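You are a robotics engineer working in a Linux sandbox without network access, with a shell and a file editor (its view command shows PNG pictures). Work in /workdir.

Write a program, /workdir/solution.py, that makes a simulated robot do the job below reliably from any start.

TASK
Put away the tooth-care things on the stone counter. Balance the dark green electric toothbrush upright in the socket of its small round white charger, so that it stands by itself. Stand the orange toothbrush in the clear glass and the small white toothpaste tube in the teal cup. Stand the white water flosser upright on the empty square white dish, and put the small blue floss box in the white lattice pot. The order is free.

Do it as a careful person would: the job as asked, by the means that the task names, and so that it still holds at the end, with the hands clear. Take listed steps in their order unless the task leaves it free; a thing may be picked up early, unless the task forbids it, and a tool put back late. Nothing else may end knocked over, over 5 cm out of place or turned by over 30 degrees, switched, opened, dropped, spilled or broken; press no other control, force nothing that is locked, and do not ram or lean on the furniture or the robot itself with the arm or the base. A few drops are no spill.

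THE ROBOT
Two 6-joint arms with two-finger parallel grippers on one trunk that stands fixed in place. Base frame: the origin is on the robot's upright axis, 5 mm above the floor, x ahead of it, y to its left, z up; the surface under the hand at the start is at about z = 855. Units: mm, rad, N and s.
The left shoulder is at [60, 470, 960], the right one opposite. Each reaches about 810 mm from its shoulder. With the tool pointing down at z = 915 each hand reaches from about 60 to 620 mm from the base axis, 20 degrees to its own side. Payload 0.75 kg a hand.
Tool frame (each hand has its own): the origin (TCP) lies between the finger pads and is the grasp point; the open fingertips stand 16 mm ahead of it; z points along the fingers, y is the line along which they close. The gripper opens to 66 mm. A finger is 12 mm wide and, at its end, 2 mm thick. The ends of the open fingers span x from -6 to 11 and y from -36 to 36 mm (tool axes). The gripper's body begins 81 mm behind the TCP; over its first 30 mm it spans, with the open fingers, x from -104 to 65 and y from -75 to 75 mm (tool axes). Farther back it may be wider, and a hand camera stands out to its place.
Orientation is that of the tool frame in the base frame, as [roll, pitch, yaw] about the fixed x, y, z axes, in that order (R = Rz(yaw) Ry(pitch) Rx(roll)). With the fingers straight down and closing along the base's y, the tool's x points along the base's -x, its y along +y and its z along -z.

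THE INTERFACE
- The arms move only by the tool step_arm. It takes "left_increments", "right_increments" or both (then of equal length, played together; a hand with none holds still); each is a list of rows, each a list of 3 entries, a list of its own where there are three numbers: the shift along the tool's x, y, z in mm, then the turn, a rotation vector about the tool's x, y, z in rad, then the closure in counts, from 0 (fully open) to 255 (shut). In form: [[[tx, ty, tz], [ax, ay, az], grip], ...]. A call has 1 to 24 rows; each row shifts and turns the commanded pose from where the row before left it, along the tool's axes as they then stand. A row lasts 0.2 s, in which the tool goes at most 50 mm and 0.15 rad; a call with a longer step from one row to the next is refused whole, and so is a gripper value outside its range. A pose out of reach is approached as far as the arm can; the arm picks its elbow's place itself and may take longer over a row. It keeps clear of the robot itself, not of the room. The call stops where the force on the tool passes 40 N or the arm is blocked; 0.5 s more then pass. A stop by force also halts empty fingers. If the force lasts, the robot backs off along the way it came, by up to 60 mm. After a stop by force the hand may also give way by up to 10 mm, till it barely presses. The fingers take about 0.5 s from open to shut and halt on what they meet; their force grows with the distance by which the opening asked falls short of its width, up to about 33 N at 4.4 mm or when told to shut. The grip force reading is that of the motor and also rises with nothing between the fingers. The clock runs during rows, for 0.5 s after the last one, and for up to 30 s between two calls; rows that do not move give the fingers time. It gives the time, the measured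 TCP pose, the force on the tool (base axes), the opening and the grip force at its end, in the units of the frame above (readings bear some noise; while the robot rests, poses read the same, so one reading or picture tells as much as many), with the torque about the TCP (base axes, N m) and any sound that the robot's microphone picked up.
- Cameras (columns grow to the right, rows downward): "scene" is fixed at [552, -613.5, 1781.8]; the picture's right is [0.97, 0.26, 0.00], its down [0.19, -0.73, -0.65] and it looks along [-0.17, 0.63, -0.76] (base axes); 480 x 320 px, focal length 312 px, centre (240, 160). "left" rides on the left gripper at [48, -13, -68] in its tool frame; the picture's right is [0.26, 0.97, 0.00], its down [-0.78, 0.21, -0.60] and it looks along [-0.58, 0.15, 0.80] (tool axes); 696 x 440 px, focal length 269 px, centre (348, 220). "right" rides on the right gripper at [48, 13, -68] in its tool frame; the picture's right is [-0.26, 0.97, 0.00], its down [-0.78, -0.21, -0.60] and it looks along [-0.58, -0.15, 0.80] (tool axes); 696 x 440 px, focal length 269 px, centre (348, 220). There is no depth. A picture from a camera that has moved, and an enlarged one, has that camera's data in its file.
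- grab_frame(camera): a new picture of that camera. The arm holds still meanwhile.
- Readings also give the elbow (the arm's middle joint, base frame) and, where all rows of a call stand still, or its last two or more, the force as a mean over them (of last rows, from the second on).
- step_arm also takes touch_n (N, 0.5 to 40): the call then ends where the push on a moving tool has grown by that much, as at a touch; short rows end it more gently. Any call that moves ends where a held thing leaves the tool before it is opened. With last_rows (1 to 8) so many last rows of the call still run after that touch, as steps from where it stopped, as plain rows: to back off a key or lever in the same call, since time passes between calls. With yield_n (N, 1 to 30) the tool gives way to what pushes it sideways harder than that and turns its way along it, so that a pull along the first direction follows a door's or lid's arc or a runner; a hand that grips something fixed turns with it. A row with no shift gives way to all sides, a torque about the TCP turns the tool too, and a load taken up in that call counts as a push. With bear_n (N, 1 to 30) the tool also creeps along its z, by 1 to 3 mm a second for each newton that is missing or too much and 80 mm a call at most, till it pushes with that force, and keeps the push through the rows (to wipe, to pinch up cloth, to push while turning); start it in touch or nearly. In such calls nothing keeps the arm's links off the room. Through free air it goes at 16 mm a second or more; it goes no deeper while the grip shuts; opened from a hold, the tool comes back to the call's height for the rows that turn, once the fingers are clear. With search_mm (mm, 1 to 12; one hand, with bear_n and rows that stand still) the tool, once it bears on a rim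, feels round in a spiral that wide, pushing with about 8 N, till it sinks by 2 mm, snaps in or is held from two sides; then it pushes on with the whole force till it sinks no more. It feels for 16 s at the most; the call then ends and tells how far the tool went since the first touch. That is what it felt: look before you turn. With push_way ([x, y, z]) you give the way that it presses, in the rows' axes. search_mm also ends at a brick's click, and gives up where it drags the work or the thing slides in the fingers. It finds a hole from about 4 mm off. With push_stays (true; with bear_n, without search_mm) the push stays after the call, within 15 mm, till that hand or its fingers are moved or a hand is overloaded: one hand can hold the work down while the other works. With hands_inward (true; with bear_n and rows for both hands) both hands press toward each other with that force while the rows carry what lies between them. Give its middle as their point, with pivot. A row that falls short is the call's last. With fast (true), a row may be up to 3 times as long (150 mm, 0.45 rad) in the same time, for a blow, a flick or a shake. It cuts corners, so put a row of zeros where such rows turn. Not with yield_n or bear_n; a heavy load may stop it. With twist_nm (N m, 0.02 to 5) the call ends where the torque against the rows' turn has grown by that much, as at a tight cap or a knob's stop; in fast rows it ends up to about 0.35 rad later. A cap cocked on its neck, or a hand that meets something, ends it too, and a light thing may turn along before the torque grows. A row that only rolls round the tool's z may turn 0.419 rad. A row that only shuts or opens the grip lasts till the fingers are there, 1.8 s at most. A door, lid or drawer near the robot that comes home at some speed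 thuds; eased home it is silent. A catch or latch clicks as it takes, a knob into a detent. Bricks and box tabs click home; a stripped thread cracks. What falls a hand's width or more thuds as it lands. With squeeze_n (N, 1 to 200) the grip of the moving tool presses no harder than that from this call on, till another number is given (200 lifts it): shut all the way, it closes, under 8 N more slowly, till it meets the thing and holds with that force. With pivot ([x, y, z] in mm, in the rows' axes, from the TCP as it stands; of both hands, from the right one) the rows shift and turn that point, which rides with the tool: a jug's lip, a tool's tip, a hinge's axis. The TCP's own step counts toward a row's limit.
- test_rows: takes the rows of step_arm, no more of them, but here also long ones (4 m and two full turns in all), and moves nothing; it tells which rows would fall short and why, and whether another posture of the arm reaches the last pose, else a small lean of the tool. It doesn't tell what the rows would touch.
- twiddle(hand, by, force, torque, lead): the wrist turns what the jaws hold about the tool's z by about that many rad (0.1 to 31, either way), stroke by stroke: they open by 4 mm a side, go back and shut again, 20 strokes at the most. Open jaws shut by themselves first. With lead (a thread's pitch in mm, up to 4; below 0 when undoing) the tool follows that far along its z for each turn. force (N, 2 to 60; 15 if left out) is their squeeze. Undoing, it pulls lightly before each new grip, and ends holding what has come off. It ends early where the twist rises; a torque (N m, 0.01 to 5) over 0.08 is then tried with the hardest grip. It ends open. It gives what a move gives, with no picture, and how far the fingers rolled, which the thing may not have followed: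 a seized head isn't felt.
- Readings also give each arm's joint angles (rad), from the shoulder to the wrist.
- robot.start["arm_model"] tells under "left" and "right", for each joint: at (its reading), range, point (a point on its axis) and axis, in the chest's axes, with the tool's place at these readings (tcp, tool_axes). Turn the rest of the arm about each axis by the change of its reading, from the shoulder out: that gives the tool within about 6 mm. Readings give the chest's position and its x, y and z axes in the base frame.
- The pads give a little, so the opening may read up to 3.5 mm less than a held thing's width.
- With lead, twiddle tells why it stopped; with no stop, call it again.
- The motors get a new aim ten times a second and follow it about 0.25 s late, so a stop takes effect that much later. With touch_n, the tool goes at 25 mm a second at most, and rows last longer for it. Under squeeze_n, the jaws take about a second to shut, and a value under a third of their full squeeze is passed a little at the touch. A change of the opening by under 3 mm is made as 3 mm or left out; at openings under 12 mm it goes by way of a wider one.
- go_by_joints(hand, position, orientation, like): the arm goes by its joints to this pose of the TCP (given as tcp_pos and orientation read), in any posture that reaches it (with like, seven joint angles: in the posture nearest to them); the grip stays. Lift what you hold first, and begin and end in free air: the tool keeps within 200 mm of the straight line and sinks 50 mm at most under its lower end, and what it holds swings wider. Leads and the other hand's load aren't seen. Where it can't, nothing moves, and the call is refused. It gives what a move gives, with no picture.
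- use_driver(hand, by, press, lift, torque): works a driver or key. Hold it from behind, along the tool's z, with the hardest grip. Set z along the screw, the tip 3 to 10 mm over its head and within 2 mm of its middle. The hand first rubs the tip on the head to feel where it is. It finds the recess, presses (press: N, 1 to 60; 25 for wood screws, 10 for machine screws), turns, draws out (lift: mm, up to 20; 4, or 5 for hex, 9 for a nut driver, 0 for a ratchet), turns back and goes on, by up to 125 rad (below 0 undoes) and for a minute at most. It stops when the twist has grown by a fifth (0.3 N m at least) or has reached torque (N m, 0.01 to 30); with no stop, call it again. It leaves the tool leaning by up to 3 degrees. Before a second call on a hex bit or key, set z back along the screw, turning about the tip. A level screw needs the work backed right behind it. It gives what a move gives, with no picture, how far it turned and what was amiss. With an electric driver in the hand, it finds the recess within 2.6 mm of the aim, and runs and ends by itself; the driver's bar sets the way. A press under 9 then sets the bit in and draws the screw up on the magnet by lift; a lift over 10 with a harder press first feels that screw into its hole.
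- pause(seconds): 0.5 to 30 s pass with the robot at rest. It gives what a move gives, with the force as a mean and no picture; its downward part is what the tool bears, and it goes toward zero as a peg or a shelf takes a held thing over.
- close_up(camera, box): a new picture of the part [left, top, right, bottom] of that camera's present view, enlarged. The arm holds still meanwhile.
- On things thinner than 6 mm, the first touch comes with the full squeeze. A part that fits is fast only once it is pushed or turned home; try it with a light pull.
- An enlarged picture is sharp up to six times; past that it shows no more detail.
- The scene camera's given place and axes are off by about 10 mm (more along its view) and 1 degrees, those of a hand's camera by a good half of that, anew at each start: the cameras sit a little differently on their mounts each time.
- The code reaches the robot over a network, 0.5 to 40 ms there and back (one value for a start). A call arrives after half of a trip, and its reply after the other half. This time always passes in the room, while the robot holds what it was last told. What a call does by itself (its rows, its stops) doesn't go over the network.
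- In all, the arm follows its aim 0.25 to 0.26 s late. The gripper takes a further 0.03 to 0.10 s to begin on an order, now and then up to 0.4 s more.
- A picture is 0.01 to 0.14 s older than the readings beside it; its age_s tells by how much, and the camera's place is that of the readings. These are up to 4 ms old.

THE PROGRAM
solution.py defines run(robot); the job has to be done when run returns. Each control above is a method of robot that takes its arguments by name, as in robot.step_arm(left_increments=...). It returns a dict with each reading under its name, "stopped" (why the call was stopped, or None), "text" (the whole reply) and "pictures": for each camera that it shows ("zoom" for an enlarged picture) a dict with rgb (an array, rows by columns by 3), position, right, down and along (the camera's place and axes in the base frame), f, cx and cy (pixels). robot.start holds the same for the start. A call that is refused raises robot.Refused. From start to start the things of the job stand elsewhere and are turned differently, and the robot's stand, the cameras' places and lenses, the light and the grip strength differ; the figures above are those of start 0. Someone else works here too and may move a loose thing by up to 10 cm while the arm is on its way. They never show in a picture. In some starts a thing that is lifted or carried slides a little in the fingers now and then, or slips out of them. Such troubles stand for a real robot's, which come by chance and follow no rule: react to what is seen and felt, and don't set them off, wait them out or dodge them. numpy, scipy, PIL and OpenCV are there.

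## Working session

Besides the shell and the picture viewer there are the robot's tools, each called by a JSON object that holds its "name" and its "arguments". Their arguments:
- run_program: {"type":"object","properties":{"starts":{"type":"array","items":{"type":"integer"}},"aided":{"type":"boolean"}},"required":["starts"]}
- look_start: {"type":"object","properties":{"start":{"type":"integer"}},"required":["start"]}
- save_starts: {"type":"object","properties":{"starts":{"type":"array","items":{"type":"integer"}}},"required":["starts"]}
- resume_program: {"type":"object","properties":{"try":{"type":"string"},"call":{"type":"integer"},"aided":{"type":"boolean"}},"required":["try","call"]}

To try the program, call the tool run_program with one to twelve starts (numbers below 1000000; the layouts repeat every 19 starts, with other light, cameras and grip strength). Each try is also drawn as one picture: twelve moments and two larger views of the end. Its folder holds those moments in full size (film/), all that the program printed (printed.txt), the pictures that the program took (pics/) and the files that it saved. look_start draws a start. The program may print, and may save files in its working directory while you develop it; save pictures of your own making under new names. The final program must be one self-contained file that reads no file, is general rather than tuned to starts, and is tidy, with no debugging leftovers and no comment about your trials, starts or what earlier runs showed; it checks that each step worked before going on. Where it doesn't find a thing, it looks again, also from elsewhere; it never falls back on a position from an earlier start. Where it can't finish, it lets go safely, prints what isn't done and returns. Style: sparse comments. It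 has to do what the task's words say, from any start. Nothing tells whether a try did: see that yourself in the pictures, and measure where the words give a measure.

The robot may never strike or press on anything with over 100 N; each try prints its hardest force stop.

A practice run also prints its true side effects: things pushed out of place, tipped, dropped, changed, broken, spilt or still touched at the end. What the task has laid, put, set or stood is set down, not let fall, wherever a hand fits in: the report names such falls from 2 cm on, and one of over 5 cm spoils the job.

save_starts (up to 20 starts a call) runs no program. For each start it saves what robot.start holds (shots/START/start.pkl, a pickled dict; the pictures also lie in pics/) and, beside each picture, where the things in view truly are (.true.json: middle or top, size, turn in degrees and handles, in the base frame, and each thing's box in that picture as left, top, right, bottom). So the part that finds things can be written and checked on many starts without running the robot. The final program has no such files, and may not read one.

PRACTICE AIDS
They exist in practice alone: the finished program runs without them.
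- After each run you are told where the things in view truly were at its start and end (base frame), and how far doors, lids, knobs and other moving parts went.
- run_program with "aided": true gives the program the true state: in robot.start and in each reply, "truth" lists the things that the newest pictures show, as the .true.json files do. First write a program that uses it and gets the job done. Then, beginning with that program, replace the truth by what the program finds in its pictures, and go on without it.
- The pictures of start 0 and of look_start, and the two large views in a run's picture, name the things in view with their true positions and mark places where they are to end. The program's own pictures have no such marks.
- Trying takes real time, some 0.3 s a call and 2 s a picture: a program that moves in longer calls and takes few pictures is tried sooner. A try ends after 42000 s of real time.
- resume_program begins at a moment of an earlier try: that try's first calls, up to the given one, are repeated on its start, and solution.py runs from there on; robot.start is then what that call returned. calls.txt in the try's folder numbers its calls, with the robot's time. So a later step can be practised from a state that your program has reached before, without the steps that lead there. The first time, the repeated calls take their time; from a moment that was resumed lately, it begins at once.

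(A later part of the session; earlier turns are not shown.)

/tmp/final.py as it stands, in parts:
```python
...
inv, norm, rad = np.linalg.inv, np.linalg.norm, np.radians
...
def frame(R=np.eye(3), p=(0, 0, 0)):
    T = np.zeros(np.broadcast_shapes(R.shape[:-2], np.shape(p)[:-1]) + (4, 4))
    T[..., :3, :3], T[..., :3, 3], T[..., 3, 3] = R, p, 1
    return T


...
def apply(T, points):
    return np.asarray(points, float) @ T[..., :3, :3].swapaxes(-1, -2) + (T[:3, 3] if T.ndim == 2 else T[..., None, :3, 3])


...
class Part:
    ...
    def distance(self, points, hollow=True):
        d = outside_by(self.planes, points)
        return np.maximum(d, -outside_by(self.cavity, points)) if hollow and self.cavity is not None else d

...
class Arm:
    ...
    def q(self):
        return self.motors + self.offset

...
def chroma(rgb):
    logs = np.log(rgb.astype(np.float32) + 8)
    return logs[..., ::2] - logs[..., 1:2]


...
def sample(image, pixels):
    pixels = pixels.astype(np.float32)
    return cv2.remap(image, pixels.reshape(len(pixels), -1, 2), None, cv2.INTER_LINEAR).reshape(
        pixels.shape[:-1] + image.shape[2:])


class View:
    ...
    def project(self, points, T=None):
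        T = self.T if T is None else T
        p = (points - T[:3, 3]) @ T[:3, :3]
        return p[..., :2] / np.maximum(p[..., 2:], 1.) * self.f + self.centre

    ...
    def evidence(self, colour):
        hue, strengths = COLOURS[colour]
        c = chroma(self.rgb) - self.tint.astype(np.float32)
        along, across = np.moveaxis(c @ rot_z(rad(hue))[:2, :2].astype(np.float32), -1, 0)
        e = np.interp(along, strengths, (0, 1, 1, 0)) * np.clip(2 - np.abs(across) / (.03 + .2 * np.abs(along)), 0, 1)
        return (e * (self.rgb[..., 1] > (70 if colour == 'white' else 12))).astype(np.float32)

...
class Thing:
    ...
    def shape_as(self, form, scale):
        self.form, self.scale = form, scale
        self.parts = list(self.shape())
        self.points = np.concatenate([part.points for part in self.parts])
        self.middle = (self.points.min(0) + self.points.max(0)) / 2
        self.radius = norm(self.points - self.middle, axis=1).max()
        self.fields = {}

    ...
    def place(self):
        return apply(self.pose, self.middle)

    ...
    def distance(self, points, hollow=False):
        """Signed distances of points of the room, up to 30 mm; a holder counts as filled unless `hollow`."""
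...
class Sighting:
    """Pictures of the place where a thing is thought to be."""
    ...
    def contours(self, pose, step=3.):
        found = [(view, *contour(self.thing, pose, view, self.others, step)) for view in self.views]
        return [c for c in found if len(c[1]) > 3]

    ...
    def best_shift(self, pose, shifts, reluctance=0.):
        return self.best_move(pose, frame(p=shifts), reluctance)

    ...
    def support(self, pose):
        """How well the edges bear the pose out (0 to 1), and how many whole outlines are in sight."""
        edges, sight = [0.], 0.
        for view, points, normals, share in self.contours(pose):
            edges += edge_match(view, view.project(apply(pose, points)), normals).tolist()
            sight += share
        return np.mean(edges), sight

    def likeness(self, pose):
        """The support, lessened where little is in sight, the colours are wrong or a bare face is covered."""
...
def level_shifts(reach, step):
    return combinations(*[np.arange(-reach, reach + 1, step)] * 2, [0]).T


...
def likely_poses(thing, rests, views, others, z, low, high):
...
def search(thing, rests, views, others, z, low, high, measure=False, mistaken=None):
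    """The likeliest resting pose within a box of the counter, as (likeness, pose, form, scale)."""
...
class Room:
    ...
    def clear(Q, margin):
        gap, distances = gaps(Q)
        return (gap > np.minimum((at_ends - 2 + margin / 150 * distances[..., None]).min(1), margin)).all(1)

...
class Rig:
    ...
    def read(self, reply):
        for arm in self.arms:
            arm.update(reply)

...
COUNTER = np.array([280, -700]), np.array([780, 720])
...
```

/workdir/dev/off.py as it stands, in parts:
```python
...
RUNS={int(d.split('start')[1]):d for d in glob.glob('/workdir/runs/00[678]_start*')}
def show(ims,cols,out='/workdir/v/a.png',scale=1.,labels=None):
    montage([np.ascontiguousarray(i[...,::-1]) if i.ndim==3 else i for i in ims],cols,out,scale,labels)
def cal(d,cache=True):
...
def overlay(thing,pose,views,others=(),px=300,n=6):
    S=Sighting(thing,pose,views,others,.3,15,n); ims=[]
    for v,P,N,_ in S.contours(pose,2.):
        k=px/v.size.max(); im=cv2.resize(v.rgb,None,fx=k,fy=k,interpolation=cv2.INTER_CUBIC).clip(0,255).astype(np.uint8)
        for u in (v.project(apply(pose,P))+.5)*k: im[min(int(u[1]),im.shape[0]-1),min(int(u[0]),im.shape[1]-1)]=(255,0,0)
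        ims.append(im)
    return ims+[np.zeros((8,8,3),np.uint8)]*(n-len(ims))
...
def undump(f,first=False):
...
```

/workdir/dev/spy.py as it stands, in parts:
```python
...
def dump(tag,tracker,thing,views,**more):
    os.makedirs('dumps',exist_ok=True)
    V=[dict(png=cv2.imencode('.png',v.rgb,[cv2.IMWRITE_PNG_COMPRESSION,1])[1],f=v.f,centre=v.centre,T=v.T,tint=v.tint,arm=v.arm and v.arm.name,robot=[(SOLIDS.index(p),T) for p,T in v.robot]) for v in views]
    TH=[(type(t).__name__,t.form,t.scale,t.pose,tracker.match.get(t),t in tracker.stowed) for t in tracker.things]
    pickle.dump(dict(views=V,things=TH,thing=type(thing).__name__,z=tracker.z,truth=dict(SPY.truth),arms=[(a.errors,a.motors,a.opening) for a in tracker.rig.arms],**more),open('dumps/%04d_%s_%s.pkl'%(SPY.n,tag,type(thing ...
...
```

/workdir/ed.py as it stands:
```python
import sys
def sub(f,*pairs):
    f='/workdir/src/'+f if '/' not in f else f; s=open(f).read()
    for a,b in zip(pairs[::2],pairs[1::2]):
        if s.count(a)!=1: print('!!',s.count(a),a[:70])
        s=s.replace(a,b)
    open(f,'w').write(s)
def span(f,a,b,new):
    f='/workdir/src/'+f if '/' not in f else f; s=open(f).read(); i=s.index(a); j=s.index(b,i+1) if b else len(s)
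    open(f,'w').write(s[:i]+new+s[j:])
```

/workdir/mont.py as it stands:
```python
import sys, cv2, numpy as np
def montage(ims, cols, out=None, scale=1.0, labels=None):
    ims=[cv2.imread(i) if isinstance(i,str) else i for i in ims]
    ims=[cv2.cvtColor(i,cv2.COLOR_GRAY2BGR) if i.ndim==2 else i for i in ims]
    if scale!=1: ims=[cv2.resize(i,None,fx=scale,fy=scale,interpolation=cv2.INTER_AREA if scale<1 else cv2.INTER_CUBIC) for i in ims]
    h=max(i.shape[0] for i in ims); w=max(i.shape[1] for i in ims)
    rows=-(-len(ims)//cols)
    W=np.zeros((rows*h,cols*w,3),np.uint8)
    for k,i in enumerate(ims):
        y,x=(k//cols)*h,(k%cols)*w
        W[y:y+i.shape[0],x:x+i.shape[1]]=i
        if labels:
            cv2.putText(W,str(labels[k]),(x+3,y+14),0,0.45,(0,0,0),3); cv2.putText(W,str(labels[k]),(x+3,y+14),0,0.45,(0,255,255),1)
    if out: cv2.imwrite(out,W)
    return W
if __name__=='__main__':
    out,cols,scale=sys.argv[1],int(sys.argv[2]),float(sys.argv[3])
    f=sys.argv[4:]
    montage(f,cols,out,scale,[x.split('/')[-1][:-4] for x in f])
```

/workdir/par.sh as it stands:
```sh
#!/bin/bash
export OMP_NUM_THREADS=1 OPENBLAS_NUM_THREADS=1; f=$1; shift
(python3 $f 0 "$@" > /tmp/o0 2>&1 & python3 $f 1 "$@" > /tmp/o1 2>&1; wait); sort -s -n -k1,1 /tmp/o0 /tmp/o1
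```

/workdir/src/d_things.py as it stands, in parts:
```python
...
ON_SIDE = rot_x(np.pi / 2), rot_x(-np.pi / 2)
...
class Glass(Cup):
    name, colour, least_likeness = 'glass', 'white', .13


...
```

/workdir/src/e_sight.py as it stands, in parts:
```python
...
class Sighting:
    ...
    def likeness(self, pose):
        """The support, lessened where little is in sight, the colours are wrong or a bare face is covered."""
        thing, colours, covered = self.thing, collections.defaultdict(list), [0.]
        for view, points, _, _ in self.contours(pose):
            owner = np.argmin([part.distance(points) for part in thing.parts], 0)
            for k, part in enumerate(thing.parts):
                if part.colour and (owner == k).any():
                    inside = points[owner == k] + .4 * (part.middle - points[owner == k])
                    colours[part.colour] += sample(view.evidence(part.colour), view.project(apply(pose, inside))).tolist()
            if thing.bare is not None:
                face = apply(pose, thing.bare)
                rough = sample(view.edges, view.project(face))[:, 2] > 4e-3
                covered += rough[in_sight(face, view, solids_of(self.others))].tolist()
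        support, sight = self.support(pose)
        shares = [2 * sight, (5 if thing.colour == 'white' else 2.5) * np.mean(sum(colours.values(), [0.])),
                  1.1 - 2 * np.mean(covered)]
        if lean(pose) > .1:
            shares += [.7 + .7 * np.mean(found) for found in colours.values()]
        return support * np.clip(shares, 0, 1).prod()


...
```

```bash
cd /workdir && cat src/g_rig.py; sed -n 1,130p src/c_stone.py
```

```text
# ---------------------------------------------------------------- moving and looking

SWEEP = np.array([[.99, -.35, 1.67, -.12, 1.26, .21], [.65, -.1, 1.41, -.08, 1.32, -1.17], [-.16, .42, .91, 1., 1.65, -2.7],
                  [-.33, .23, 1.08, .78, 1.81, -2.2], [-.3, -.52, 1.72, .38, 1.66, -.7], [-.14, -.6, 1.83, .38, 1.53, .81],
                  [-.09, -.5, 1.81, .99, 1.42, 1.49], [1.31, -.36, 1.63, -.5, 1.49, 2.38]])
HOME = np.array([0, -.4, 1.6, 0, 1.6, 0])


class Setback(Exception):
    """A step did not work out."""


def closure(opening):
    return int(round(255 * (1 - opening / FULL_OPENING)))


def paced(arm, Q, speed):
    """One posture for each row along the path Q, easing in and out; `speed` is in mm a row."""
    places = arm.tool(Q)[:, :3, 3]
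    steps = np.maximum(norm(np.diff(places, axis=0), axis=1), 220 * norm(np.diff(Q, axis=0), axis=1)) / speed
    way = np.r_[0, np.cumsum(steps + 1e-9)]
    count = int(way[-1] + min(way[-1], 2)) + 1
    rate = np.minimum(np.minimum(np.arange(count), np.arange(count)[::-1]) + .7, 2.5)
    return np.stack([np.interp(np.cumsum(rate) / rate.sum() * way[-1], way, q) for q in Q.T], 1)


class Rig:
    def __init__(self, robot):
        self.robot = robot
        self.arms = [Arm(name, robot.start) for name in ('left', 'right')]
        self.scene = View(robot.start['pictures']['scene'], self.arms)
        self.stone, self.tints, self.calibration = None, {}, {}

    def other(self, arm):
        return self.arms[1 - self.arms.index(arm)]

    def play(self, postures, **options):
        """Sends rows of motor angles, for one arm or both."""
        rows = {arm: [row for target in targets for row in arm.rows_to(target)] for arm, targets in postures.items()}
        count = max(map(len, rows.values()))
        for arm, own in rows.items():
            own += [[[0, 0, 0], [0, 0, 0], arm.closure]] * (count - len(own))
        for first in range(0, count, 24):
            batch = {arm.name + '_increments': own[first:first + 24] for arm, own in rows.items()}
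            try:
                reply = self.robot.step_arm(**batch, **options)
                self.read(reply)
            except self.robot.Refused as refusal:
                reply = {'stopped': f'the move was refused: {refusal}'}
            if reply['stopped']:
                for arm in self.arms:
                    arm.assume_at_rest()
                raise Setback(reply['stopped'])

    def read(self, reply):
        for arm in self.arms:
            arm.update(reply)

    def follow(self, paths, speed=32., **options):
        self.play({arm: paced(arm, np.r_[[arm.target + arm.offset], Q[1:]], speed) - arm.offset
                   for arm, Q in paths.items()}, **options)

    def swing(self, goals):
        self.follow({arm: joint_line(arm, arm.q, q) for arm, q in goals.items()})
        for arm in goals:
            if not arm.aligned:
                self.realign(arm)

    def slide(self, arm, *poses, speed=9., **options):
        way = [arm.tool(arm.target + arm.offset)]
        for T in poses:
            way += between(way[-1], T, 3, .02)
        Q, spare = arm.posture(np.array(way))
        if spare.min() < -.1 or np.abs(np.diff(Q, axis=0)).max() > .3:
            raise Setback('out of reach')
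        self.follow({arm: Q}, speed, **options)

    def settle(self, arm, within=1.5, point=(0, 0, 0), rounds=4):
        """Makes up for what the joints fall short by, for a point of the tool frame, but not against an obstacle."""
        for _ in range(rounds):
            miss = arm.shortfall(point)
            if norm(miss) < within or (norm(miss) > 8 and miss[2] < 4):
                break
            J = (apply(arm.tool(arm.q + 1e-4 * np.eye(6)[:3]), [point])[:, 0] - apply(arm.pose, point)).T / 1e-4
            steps = np.linalg.solve(J.T @ J + 3000 * np.eye(3), J.T @ miss)
            for j in np.flatnonzero(np.abs(steps) * norm(J, axis=0) > .35 * norm(miss)):
                arm.trim[int(arm.drag[j] > 0), j] += np.clip(.8 * steps[j], -.012, .012)
                arm.drag[j] = np.sign(steps[j])
            self.play({arm: [arm.target]})

    def grip(self, arm, opening, squeeze=200.):
        arm.closure = closure(opening)
        self.play({arm: [arm.target] * 2}, squeeze_n=squeeze)

    def realign(self, arm):
        """Makes the commanded pose a known one, as is needed at the start and after a stop."""
        T = arm.reading(arm.aim)
        with contextlib.suppress(self.robot.Refused):
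            self.read(self.robot.go_by_joints(
                hand=arm.name, position=T[:3, 3].tolist(), like=np.insert(arm.aim, 2, 0).tolist(),
                orientation=Rotation.from_matrix(T[:3, :3]).as_euler('xyz').tolist()))
            arm.command, arm.aligned = T, True

    def enlarged(self, view, low, high):
        picture = self.robot.close_up(camera=view.arm.name if view.arm else 'scene',
                                      box=np.r_[low, high].astype(float).tolist())['pictures']['zoom']
        part = View(picture, self.arms, view.arm)
        part.T, part.tint = view.T, view.tint
        return part

    def close_up(self, view, points, margin=30.):
        u = view.project(points) + .5
        needed = np.ptp(u, axis=0) + 2 * margin * view.f / view.depth(points).mean()
        half = view.size / 2 * np.clip((needed / view.size).max(), 1 / 6, 1)
        middle = np.clip((u.min(0) + u.max(0)) / 2, half, view.size - half)
        return self.enlarged(view, middle - half, middle + half)

    def overview(self):
        """The scene camera's view of the counter, four times enlarged."""
        whole = View(self.robot.start['pictures']['scene'], self.arms)
        (w, h), counter = whole.size, grid(range(260, 960, 20), range(-900, 900, 20), (855, 1100)).reshape(-1, 3)
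        whole.rgb = np.zeros((4 * h, 4 * w, 3), np.uint8)
        whole.f, whole.centre, whole.T, whole.tint = 4 * whole.f, 4 * whole.centre + 1.5, self.scene.T, self.scene.tint
        for i, j in np.unique(self.scene.project(counter[self.scene.shows(counter)]) * 4 // (w, h), axis=0).astype(int):
            corner = np.array([i * w, j * h]) / 4
            whole.rgb[j * h:(j + 1) * h, i * w:(i + 1) * w] = self.enlarged(self.scene, corner, corner + (w / 4, h / 4)).rgb
        return whole

    def hand_view(self, arm):
        """A new picture; the stone in it also corrects the arm's joint offsets."""
        view = View(self.robot.grab_frame(camera=arm.name)['pictures'][arm.name], self.arms, arm)
        if self.stone:
            view.tint = self.tints[arm]
            found = self.stone.locate(view) or self.stone.locate(view, (True, False), 8., .03)
            if found:
                def errors(x):
                    return self.calibration[arm] + np.r_[x * rad([.1, .15, .15, .3, .3, .3]), np.zeros(12)]
                pixels, points = found
                weight = min(1., np.sqrt(40 / len(points)))
                arm.errors = errors(least_squares(
                    lambda x: np.r_[weight * (view.project(points, arm.camera(view.motors, errors(x))) - pixels).ravel(), x],
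                    np.zeros(6), loss='soft_l1').x)
                view.T = arm.camera(view.motors, arm.errors)
            view.found = found
        return view

    def look(self, *spots):
        """Both hands' views, and close-ups of each set of points from all cameras."""
        wide = [self.hand_view(arm) for arm in self.arms]
        groups = []
        for points in spots:
            groups.append([])
            for view in wide + [self.scene]:
                if view.shows(points).any():
                    far = view.depth(points).min() > .5 * view.f
                    groups[-1].append(self.close_up(view, points) if far else view)
        return wide, groups

    def survey(self, x=320., z=1200., spots=(450, 270, 90)):
        views = []
        for left, right in zip(spots, spots[::-1]):
            self.swing({arm: arm.posture(frame(pointing(0, rad(62)), [x, y, z]))[0]
                        for arm, y in zip(self.arms, (left, -right))})
            views += map(self.hand_view, self.arms)
        self.swing({arm: HOME for arm in self.arms})
        return views

    def calibrate(self):
        overview, views = self.overview(), []
        for arm in self.arms:
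            arm.closure = 245
        for motors in SWEEP:
            self.swing({arm: motors for arm in self.arms})
            views += map(self.hand_view, self.arms)
        self.swing({arm: HOME for arm in self.arms})
        views += self.survey()
        self.stone, placed = calibrate(overview, self.scene.T, 855., self.arms, views)
        spots = grid(range(430, 600, 12), range(-500, 500, 12), [self.stone.z]).reshape(-1, 3)
        seen = collections.defaultdict(list)
        for view in [overview] + views:
            u, v = view.project(spots[view.shows(spots)]).astype(int).T
            seen[view.arm].append(chroma(view.rgb[v, u][view.smooth_stone()[v, u] > 0]))
        self.tints = {camera: np.median(np.concatenate(tints), 0) for camera, tints in seen.items()}
        for view in [overview, self.scene] + views:
            view.tint = self.tints[view.arm]
        self.scene.T = overview.T
        self.calibration = {arm: arm.errors for arm in self.arms}
        return [overview] + placed


# ---------------------------------------------------------------- pictures and the map of the stone

def camera_frame(picture):
    u, _, v = np.linalg.svd(np.stack([picture['right'], picture['down'], picture['along']], 1))
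    return frame(u @ v, picture['position'])


# Hue in degrees and a trapezium of strengths, both of the log chroma less the stone's.
COLOURS = {'white': (127, (.02, .14, .38, .52)), 'green': (171, (.1, .2, .5, .7)), 'teal': (172, (.25, .45, 3, 4)),
           'blue': (131, (.38, .58, 3, 4)), 'orange': (-58, (.17, .35, 3, 4))}


def chroma(rgb):
    logs = np.log(rgb.astype(np.float32) + 8)
    return logs[..., ::2] - logs[..., 1:2]


def edge_tensor(rgb):
    smooth = blur(rgb.astype(np.float32), .9)
    layers = np.dstack([1.5 * chroma(smooth), .7 * np.log(smooth.mean(2) + 8)])
    dx, dy = (cv2.Scharr(layers, -1, *d, scale=1 / 32) for d in ((1, 0), (0, 1)))
    xx, yy, xy = (dx * dx).sum(2), (dy * dy).sum(2), (dx * dy).sum(2)
    return np.dstack([xx - yy, 2 * xy, xx + yy])


def sample(image, pixels):
    pixels = pixels.astype(np.float32)
    return cv2.remap(image, pixels.reshape(len(pixels), -1, 2), None, cv2.INTER_LINEAR).reshape(
        pixels.shape[:-1] + image.shape[2:])


class View:
    unchanged = None  # the pixels that show what they showed at the start

    def __init__(self, picture, arms, arm=None):
        self.rgb = np.asarray(picture['rgb'])
        self.f = picture['f']
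        self.centre = np.array([picture['cx'], picture['cy']]) - .5
        self.T = arm.camera(arm.motors, arm.errors) if arm else camera_frame(picture)
        self.arm = arm
        self.states = {a: copy.copy(a) for a in arms}
        self.motors = arm.motors if arm else None
        self.tint = np.zeros(2)

    def robot(self):
        for arm, state in self.states.items():
            state.errors = arm.errors
        solids = [solid for arm, state in self.states.items() if arm is not self.arm for solid in state.solids()]
        if self.arm:
            correction = self.T @ inv(self.arm.camera(self.motors, self.arm.errors))
            solids += [(part, correction @ T) for part, T in self.states[self.arm].solids()[-2:]]
        return solids

    @property
    def size(self):
        return np.array(self.rgb.shape[1::-1])

    def depth(self, points):
        return (points - self.T[:3, 3]) @ self.T[:3, 2]

    def project(self, points, T=None):
        T = self.T if T is None else T
        p = (points - T[:3, 3]) @ T[:3, :3]
        return p[..., :2] / np.maximum(p[..., 2:], 1.) * self.f + self.centre

    def cast(self, pixels, z, T=None):
        T = self.T if T is None else T
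        rays = np.c_[(pixels - self.centre) / self.f, np.ones(len(pixels))] @ T[:3, :3].T
        return T[:3, 3] + rays * ((z - T[2, 3]) / rays[:, 2:])

    def from_above(self, image, z, corner, shape, cell):
        """`image` laid onto the level plane at z; rows run along x and columns along y."""
        K = np.array([[self.f, 0, self.centre[0]], [0, self.f, self.centre[1]], [0, 0, 1]])
        H = K @ self.T[:3, :3].T @ np.c_[[0, cell, 0], [cell, 0, 0], np.r_[corner, z] - self.T[:3, 3]]
        flat = cv2.warpPerspective(image, H, (int(shape[1]), int(shape[0])),
                                   flags=cv2.INTER_LINEAR | cv2.WARP_INVERSE_MAP)
        i, j = np.ogrid[:shape[0], :shape[1]]
        flat[H[2, 0] * j + H[2, 1] * i + H[2, 2] < 20] = 0
        return flat

    def shows(self, points, border=2):
        u = self.project(points)
        return (self.depth(points) > 15) & (u > border).all(-1) & (u < self.size - 1 - border).all(-1)

    def cut(self, points, margin, cell, faint=1e-5):
        """The part of the view around `points`, at no less than `cell` mm a pixel."""
        scale = max(self.depth(points).mean(), 30) / self.f
        u = self.project(points)
        low = np.clip(u.min(0) - margin / scale, 0, self.size - 16).astype(int)
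        high = np.clip(u.max(0) + margin / scale, low + 16, self.size).astype(int)
        k = int(np.clip(round(cell / scale), 1, (high - low).min() // 8))
        count = (high - low) // k
        part = copy.copy(self)
        part.robot = self.robot
        part.rgb = cv2.resize(self.rgb[low[1]:low[1] + k * count[1], low[0]:low[0] + k * count[0]].astype(np.float32),
                              tuple(count.tolist()), interpolation=cv2.INTER_AREA)
        part.f, part.centre = self.f / k, (self.centre - low + .5) / k - .5
        part.edges = edge_tensor(part.rgb)
        part.noise = 5 * np.percentile(part.edges[..., 2], 25) + faint
        return part

    def evidence(self, colour):
        hue, strengths = COLOURS[colour]
        c = chroma(self.rgb) - self.tint.astype(np.float32)
        along, across = np.moveaxis(c @ rot_z(rad(hue))[:2, :2].astype(np.float32), -1, 0)
        e = np.interp(along, strengths, (0, 1, 1, 0)) * np.clip(2 - np.abs(across) / (.03 + .2 * np.abs(along)), 0, 1)
        return (e * (self.rgb[..., 1] > (70 if colour == 'white' else 12))).astype(np.float32)

    def unblocked(self, solids=()):
        mask = np.ones(self.rgb.shape[:2], np.float32)
        for part, T in [*self.robot, *solids]:
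            points = apply(T, part.points)
            if (self.depth(points) > 8).sum() > 2:
                outline = cv2.convexHull(self.project(points[self.depth(points) > 8]).astype(np.int32))
                cv2.fillConvexPoly(mask, outline, 0)
        return mask

    def smooth_stone(self):
        c = blur(self.rgb.astype(np.float32), 1.)
        logs = np.log(c + 8)
        steep = np.hypot(cv2.Sobel(logs, -1, 1, 0), cv2.Sobel(logs, -1, 0, 1)).max(2) > .26
        r, g, b = cv2.split(c)
        warm = (r > .97 * g) & (g > .95 * b) & (r > 1.1 * b) & (r > 60)
        return cv2.erode((warm & ~steep).astype(np.uint8), np.ones((5, 5), np.uint8))


def match_patches(pattern, mask, wanted, wanted_mask, half, reach, step, least):
    """Rows of (row, column, shift along rows, shift along columns) of the patches found again in `wanted`."""
    side = 2 * half
```

```bash
cd /workdir && grep -H "discover glass" runs/*/log.txt | awk '$6<0.42' ; cat > dev/t43.py <<'E'
exec(open('/workdir/dev/off.py').read())
f=glob.glob('runs/%s/dumps/*first*'%sys.argv[1])[0]
tr,_,views,truth=undump(f)
print(truth if truth is None else 'truth')
g=tr.things[-1]; others=tr.things[:-1]
for t in tr.things: print(t.name,t.place.round())
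x,y=map(float,sys.argv[2:4])
for p in likely_poses(g,g.rests,views,others,tr.z,*COUNTER): 
    S=Sighting(g,p,views,others,1.5,45.); _,q=S.best_shift(p,level_shifts(18,2))
    print(p[:2,3],q[:2,3],'%.2f'%S.likeness(q),S.support(q))
l,pose,form,scale=search(g,g.rests,views,others,tr.z,np.array([x-25,y-25]),np.array([x+25,y+25]),measure=True)
print(l,pose[:3,3],scale,Sighting(g,pose,views,others,.8).support(pose))
show(overlay(g,pose,views,others,n=8)+overlay(g,g.pose,views,others,n=4),4)
E
python3 dev/t43.py 022_start239 470 200
```

```text
runs/013_start27/log.txt:50 45s r277 discover glass 0.40 [0, np.float64(1.0104223325198987)]
runs/016_start75/log.txt:49 48s r379 discover glass 0.40 0 1.01
runs/017_start75/log.txt:49 48s r286 discover glass 0.41 0 1.01
runs/019_start190/log.txt:49 45s r353 discover glass 0.31 0 1.00
runs/022_start1002/log.txt:49 47s r510 discover glass 0.38 0 1.01
runs/022_start1003/log.txt:50 46s r491 discover glass 0.21 0 1.01
runs/022_start239/log.txt:49 46s r339 discover glass 0.21 0 0.99
truth
teal cup [618. 351. 910.]
electric toothbrush [564.  37. 968.]
orange toothbrush [467.  47. 864.]
floss box [521. 333. 869.]
water flosser [ 496. -309.  977.]
lattice pot [624. 460. 901.]
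dish [ 546. -118.  864.]
toothpaste tube [416. 314. 903.]
charger [690.  97. 874.]
glass [ 700. -247.  910.]
[475.7 202.2] [475.7 202.2] 0.12 (np.float64(0.5048073309791605), np.float64(8.0))
[ 676.7 -315.3] [ 664.7 -329.3] 0.09 (np.float64(0.16065348253729747), np.float64(7.45820464781832))
[ 699.2 -247.8] [ 699.2 -247.8] 0.24 (np.float64(0.2365900782144411), np.float64(7.872040362360052))
[733.7 -91.8] [729.7 -91.8] 0.16 (np.float64(0.1642825231308249), np.float64(7.744106538743802))
[774.2  -4.8] [778.2  13.2] 0.05 (np.float64(0.06184300355652107), np.float64(7.964968152866242))
[ 693.2 -162.3] [ 693.2 -162.3] 0.10 (np.float64(0.15918797012699812), np.float64(8.0))
[681.2 392.7] [669.2 400.7] 0.04 (np.float64(0.11631209582553), np.float64(5.455663551062131))
[673.7   2.7] [657.7  -7.3] 0.06 (np.float64(0.0757173063218788), np.float64(7.852545257620299))
[559.7 389.7] [559.7 389.7] 0.10 (np.float64(0.13383177487487954), np.float64(6.862102136641487))
[ 730.7 -163.8] [ 716.7 -161.8] 0.13 (np.float64(0.1275448417204522), np.float64(8.0))
[649.7 221.7] [647.7 219.7] 0.01 (np.float64(0.14061208100136358), np.float64(7.845117845117845))
[606.2   4.2] [606.2  12.2] 0.11 (np.float64(0.1528259820976516), np.float64(7.529131228350795))
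0.12913793929624173 [475.98 202.5  858.74] 1.0039527104836674 (np.float64(0.5029650328691461), np.float64(7.8076923076923075))
```

View /workdir/v/a.png

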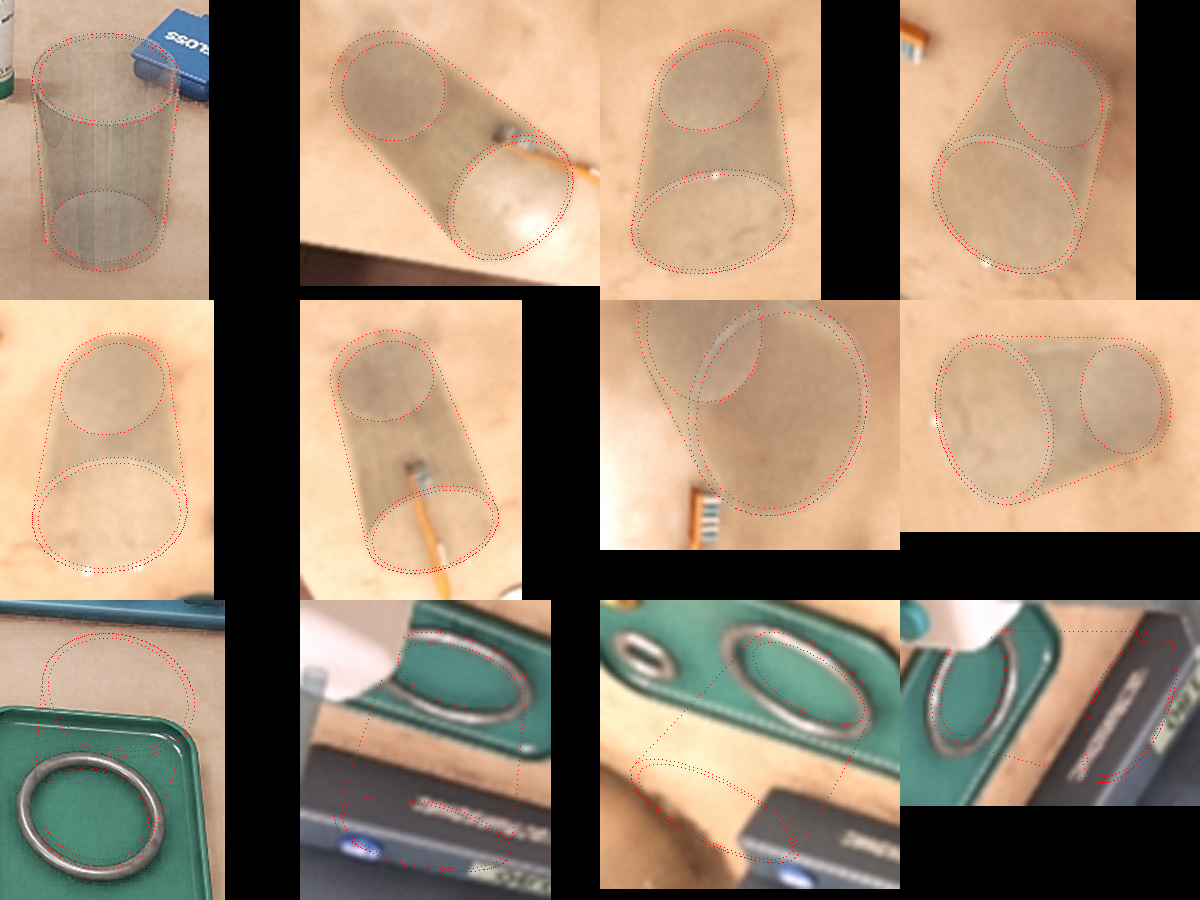

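```bash
cd /workdir && cat > dev/t44.py <<'E'
exec(open('/workdir/dev/off.py').read())
out=[]; seen=set()
fs=[]
for f in sorted(glob.glob('runs/*/dumps/*first*'))[::-1]:
    k=f.split('/')[1].split('start')[1]
    if k not in seen: seen.add(k); fs.append(f)
def sets():
    for f in fs[int(sys.argv[1])::2]:
        tr,_,views,_=undump(f); yield f.split('/')[1].split('start')[1],views,tr.things,tr.z
    for k in sorted(RUNS)[int(sys.argv[1])::2]:
        tr,arms,ov,stone,views,zooms=cal(RUNS[k]); th=pickle.load(open(RUNS[k]+'/things.pkl','rb'))
        for t in th: t.shape_as(t.form,t.scale)
        yield str(k),[ov]+views,th,stone.z
for name,views,things,z in sets():
    if name=='239': things[-1].pose=frame(p=[475.98,202.5,858.74])
    for t in things:
        if t.pose is None: continue
        S=Sighting(t,t.pose,views,things,.8)
        for view,points,_,_ in S.contours(t.pose):
            owner=np.argmin([p.distance(points) for p in t.parts],0)
            for k,part in enumerate(t.parts):
                if part.colour and (owner==k).any():
                    inside=points[owner==k]+.4*(part.middle-points[owner==k]); u=view.project(apply(t.pose,inside))
                    rgb=sample(view.rgb,u)
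                    out.append((name,type(t).__name__,k,part.colour,view.arm if isinstance(view.arm,(str,type(None),bool)) else view.arm.name,chroma(rgb)-view.tint,rgb[:,1],sample(view.evidence(part.colour),u),view.tint))
pickle.dump(out,open('/tmp/col%s.pkl'%sys.argv[1],'wb'))
E
time ./par.sh dev/t44.py; cat > dev/t45.py <<'E'
import pickle,numpy as np,collections
np.set_printoptions(linewidth=200,suppress=True,precision=2)
D=pickle.load(open('/tmp/col0.pkl','rb'))+pickle.load(open('/tmp/col1.pkl','rb'))
G=collections.defaultdict(lambda:collections.defaultdict(list))
for name,t,k,col,arm,c,g,e,tint in D: G[t,k,col][name].append((c,g,e))
for key,d in G.items():
    rows=[]
    for name,L in d.items():
        c=np.concatenate([l[0] for l in L]); e=np.concatenate([l[2] for l in L]); m=np.median(c,0)
        rows.append((np.degrees(np.arctan2(m[1],m[0]))%360,np.hypot(*m),e.mean(),int(name)))
    r=np.array(rows); o=r[:,2].argsort()
    print(key,len(r),'hue',np.percentile(r[:,0],[0,5,50,95,100]).round(),'str',np.percentile(r[:,1],[0,5,50,95,100]),'ev',np.percentile(r[:,2],[0,5,50,100]),r[o[:3],3])
E
python3 dev/t45.py
```

```text
('Cup', 0, 'teal') 73 hue [162. 166. 173. 179. 183.] str [0.68 0.74 0.85 0.97 1.06] ev [0.87 0.91 0.98 1.  ] [ 231. 1002.   33.]
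('ElectricBrush', 0, 'green') 73 hue [162. 163. 173. 183. 190.] str [0.25 0.29 0.34 0.37 0.4 ] ev [0.78 0.89 0.98 1.  ] [1002.   39. 1003.]
('ElectricBrush', 1, 'white') 73 hue [103. 111. 120. 137. 144.] str [0.07 0.09 0.13 0.17 0.22] ev [0.43 0.54 0.78 0.98] [ 239.  243. 1003.]
('OrangeBrush', 0, 'orange') 73 hue [282. 283. 294. 303. 311.] str [0.45 0.5  0.66 0.8  0.95] ev [0.58 0.64 0.93 1.  ] [ 32. 236.  28.]
('OrangeBrush', 1, 'orange') 73 hue [286. 288. 298. 310. 314.] str [0.38 0.42 0.53 0.67 0.75] ev [0.63 0.78 0.93 1.  ] [196.  25. 197.]
('OrangeBrush', 2, 'orange') 73 hue [290. 292. 305. 319. 325.] str [0.03 0.34 0.51 0.67 0.82] ev [0.03 0.49 0.78 0.98] [196. 232. 234.]
('OrangeBrush', 3, 'white') 73 hue [120. 123. 130. 138. 333.] str [0.05 0.16 0.22 0.28 0.63] ev [0.   0.72 0.86 0.95] [ 196.   25. 1002.]
('FlossBox', 0, 'blue') 73 hue [119. 121. 127. 133. 136.] str [0.62 0.66 0.78 0.89 0.92] ev [0.79 0.85 0.95 1.  ] [ 30. 228. 190.]
('FlossBox', 1, 'blue') 73 hue [122. 123. 130. 136. 139.] str [0.61 0.68 0.81 0.93 0.99] ev [0.77 0.8  0.9  0.94] [ 234.  215. 1002.]
('FlossBox', 2, 'blue') 73 hue [ 90. 110. 124. 132. 137.] str [0.12 0.4  0.68 0.85 0.93] ev [0.01 0.39 0.81 1.  ] [228. 190. 235.]
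('Flosser', 0, 'white') 73 hue [101. 109. 124. 149. 157.] str [0.05 0.07 0.12 0.21 0.23] ev [0.21 0.4  0.66 0.93] [239.  25.  43.]
('Flosser', 1, 'white') 73 hue [132. 135. 148. 162. 168.] str [0.08 0.1  0.16 0.26 0.34] ev [0.15 0.21 0.57 0.95] [  25.  206. 1004.]
('Flosser', 4, 'teal') 73 hue [155. 163. 172. 180. 185.] str [0.16 0.53 0.67 0.83 0.85] ev [0.31 0.68 0.91 1.  ] [29. 32. 39.]
('Pot', 0, 'white') 73 hue [102. 109. 123. 134. 146.] str [0.04 0.08 0.13 0.18 0.19] ev [0.35 0.48 0.61 0.76] [1002.   20.  190.]
('Dish', 0, 'white') 73 hue [117. 119. 126. 137. 147.] str [0.15 0.17 0.21 0.25 0.28] ev [0.93 0.97 1.   1.  ] [ 75.  25. 200.]
('Tube', 0, 'white') 73 hue [ 78. 109. 123. 145. 157.] str [0.03 0.07 0.13 0.2  0.21] ev [0.15 0.42 0.73 0.98] [1002.  197.  206.]
('Tube', 1, 'teal') 73 hue [133. 140. 165. 176. 185.] str [0.12 0.13 0.26 0.41 0.45] ev [0.21 0.26 0.42 0.57] [ 75. 215. 239.]
('Charger', 0, 'white') 73 hue [118. 119. 127. 141. 145.] str [0.11 0.14 0.19 0.23 0.27] ev [0.64 0.84 0.94 0.99] [1002.   39.   27.]
('Charger', 1, 'white') 73 hue [110. 113. 126. 144. 148.] str [0.07 0.09 0.15 0.2  0.22] ev [0.44 0.61 0.86 0.97] [ 243. 1002.  190.]
('Glass', 0, 'white') 73 hue [ 84. 101. 123. 144. 233.] str [0.01 0.03 0.08 0.12 0.16] ev [0.05 0.17 0.47 0.84] [ 239. 1003.  190.]
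real	0m23.013s
user	0m42.805s
sys	0m1.723s
```

```bash
cd /workdir && cat > /tmp/e.py <<'E'
from ed import *
sub('src/c_stone.py',"""# Hue in degrees and a trapezium of strengths, both of the log chroma less the stone's.
COLOURS = {'white': (127, (.02, .14, .38, .52)), 'green': (171, (.1, .2, .5, .7)), 'teal': (172, (.25, .45, 3, 4)),
           'blue': (131, (.38, .58, 3, 4)), 'orange': (-58, (.17, .35, 3, 4))}
""","""# Of the log chroma less the stone's: hue in degrees, a trapezium of strengths and the slack across; least brightness.
COLOURS = {'white': (127, (.02, .14, .38, .52), .03, 70), 'pale': (135, (-.1, -.03, .38, .52), .07, 70),
           'green': (171, (.1, .2, .5, .7), .03, 12), 'teal': (172, (.25, .45, 3, 4), .03, 12),
           'blue': (131, (.38, .58, 3, 4), .03, 12), 'orange': (-61, (.17, .35, 3, 4), .03, 12)}
""","hue, strengths = COLOURS[colour]","hue, strengths, slack, brightness = COLOURS[colour]",
"/ (.03 + .2 * np.abs(along)), 0, 1)","/ (slack + .2 * np.abs(along)), 0, 1)",
"(self.rgb[..., 1] > (70 if colour == 'white' else 12))","(self.rgb[..., 1] > brightness)")
sub('src/e_sight.py',"""            for k, part in enumerate(thing.parts):
                if part.colour and (owner == k).any():
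                    inside = points[owner == k] + .4 * (part.middle - points[owner == k])
                    colours[part.colour] += sample(view.evidence(part.colour), view.project(apply(pose, inside))).tolist()
""","""            pale = .17 * view.evidence('pale') if thing.colour == 'white' else 0  # warm light gives white the stone's hue
            for k, part in enumerate(thing.parts):
                if part.colour and (owner == k).any():
                    inside = apply(pose, points[owner == k] + .4 * (part.middle - points[owner == k]))
                    colours[part.colour] += sample(view.evidence(part.colour) + pale, view.project(inside)).tolist()
""")
sub('src/d_things.py',"'glass', 'white', .13","'glass', 'white', .27")
E
PYTHONPATH=. python3 /tmp/e.py; cat > dev/t46.py <<'E'
exec(open('/workdir/dev/off.py').read())
src=open('dev/t44.py').read(); exec(src[src.index('out=[]'):src.index('for name,views')])
_l=Sighting.likeness; LOG=[]
def lk(s,pose):
    r=_l(s,pose); LOG.append((r,apply(pose,s.thing.middle))); return r
Sighting.likeness=lk
only=sys.argv[2].split(',') if len(sys.argv)>2 else None
for name,views,things,z in sets():
    if len(sys.argv)>3 and name not in sys.argv[3:]: continue
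    if name=='239': things[-1].pose=frame(p=[475.98,202.5,858.74])
    s=''
    for k,old in enumerate(things):
        if only and only!=['all'] and type(old).__name__ not in only: continue
        t=type(old)(); LOG.clear()
        l,pose,form,scale=search(t,t.rests if t.rests is ON_SIDE else t.rests[:1],views,things[:k],z,*COUNTER,measure=True)
        near=[norm(p-old.place)<20 for r,p in LOG]
        false=max([r for (r,p),n in zip(LOG,near) if norm(p-old.place)>40],default=0)
        s+=' %s%s %d/%d#%d'%('***' if norm(apply(pose,t.middle)-old.place)>8 else '',type(t).__name__[:3]+type(t).__name__[-1],100*l,100*false,near.index(True) if any(near) else -1)
    print(name,s,flush=True)
E
time ./par.sh dev/t46.py all
```

```text
Still running in the background as job /tmp/bash_jobs.1000/154303cdb533 (pid 11348).
```

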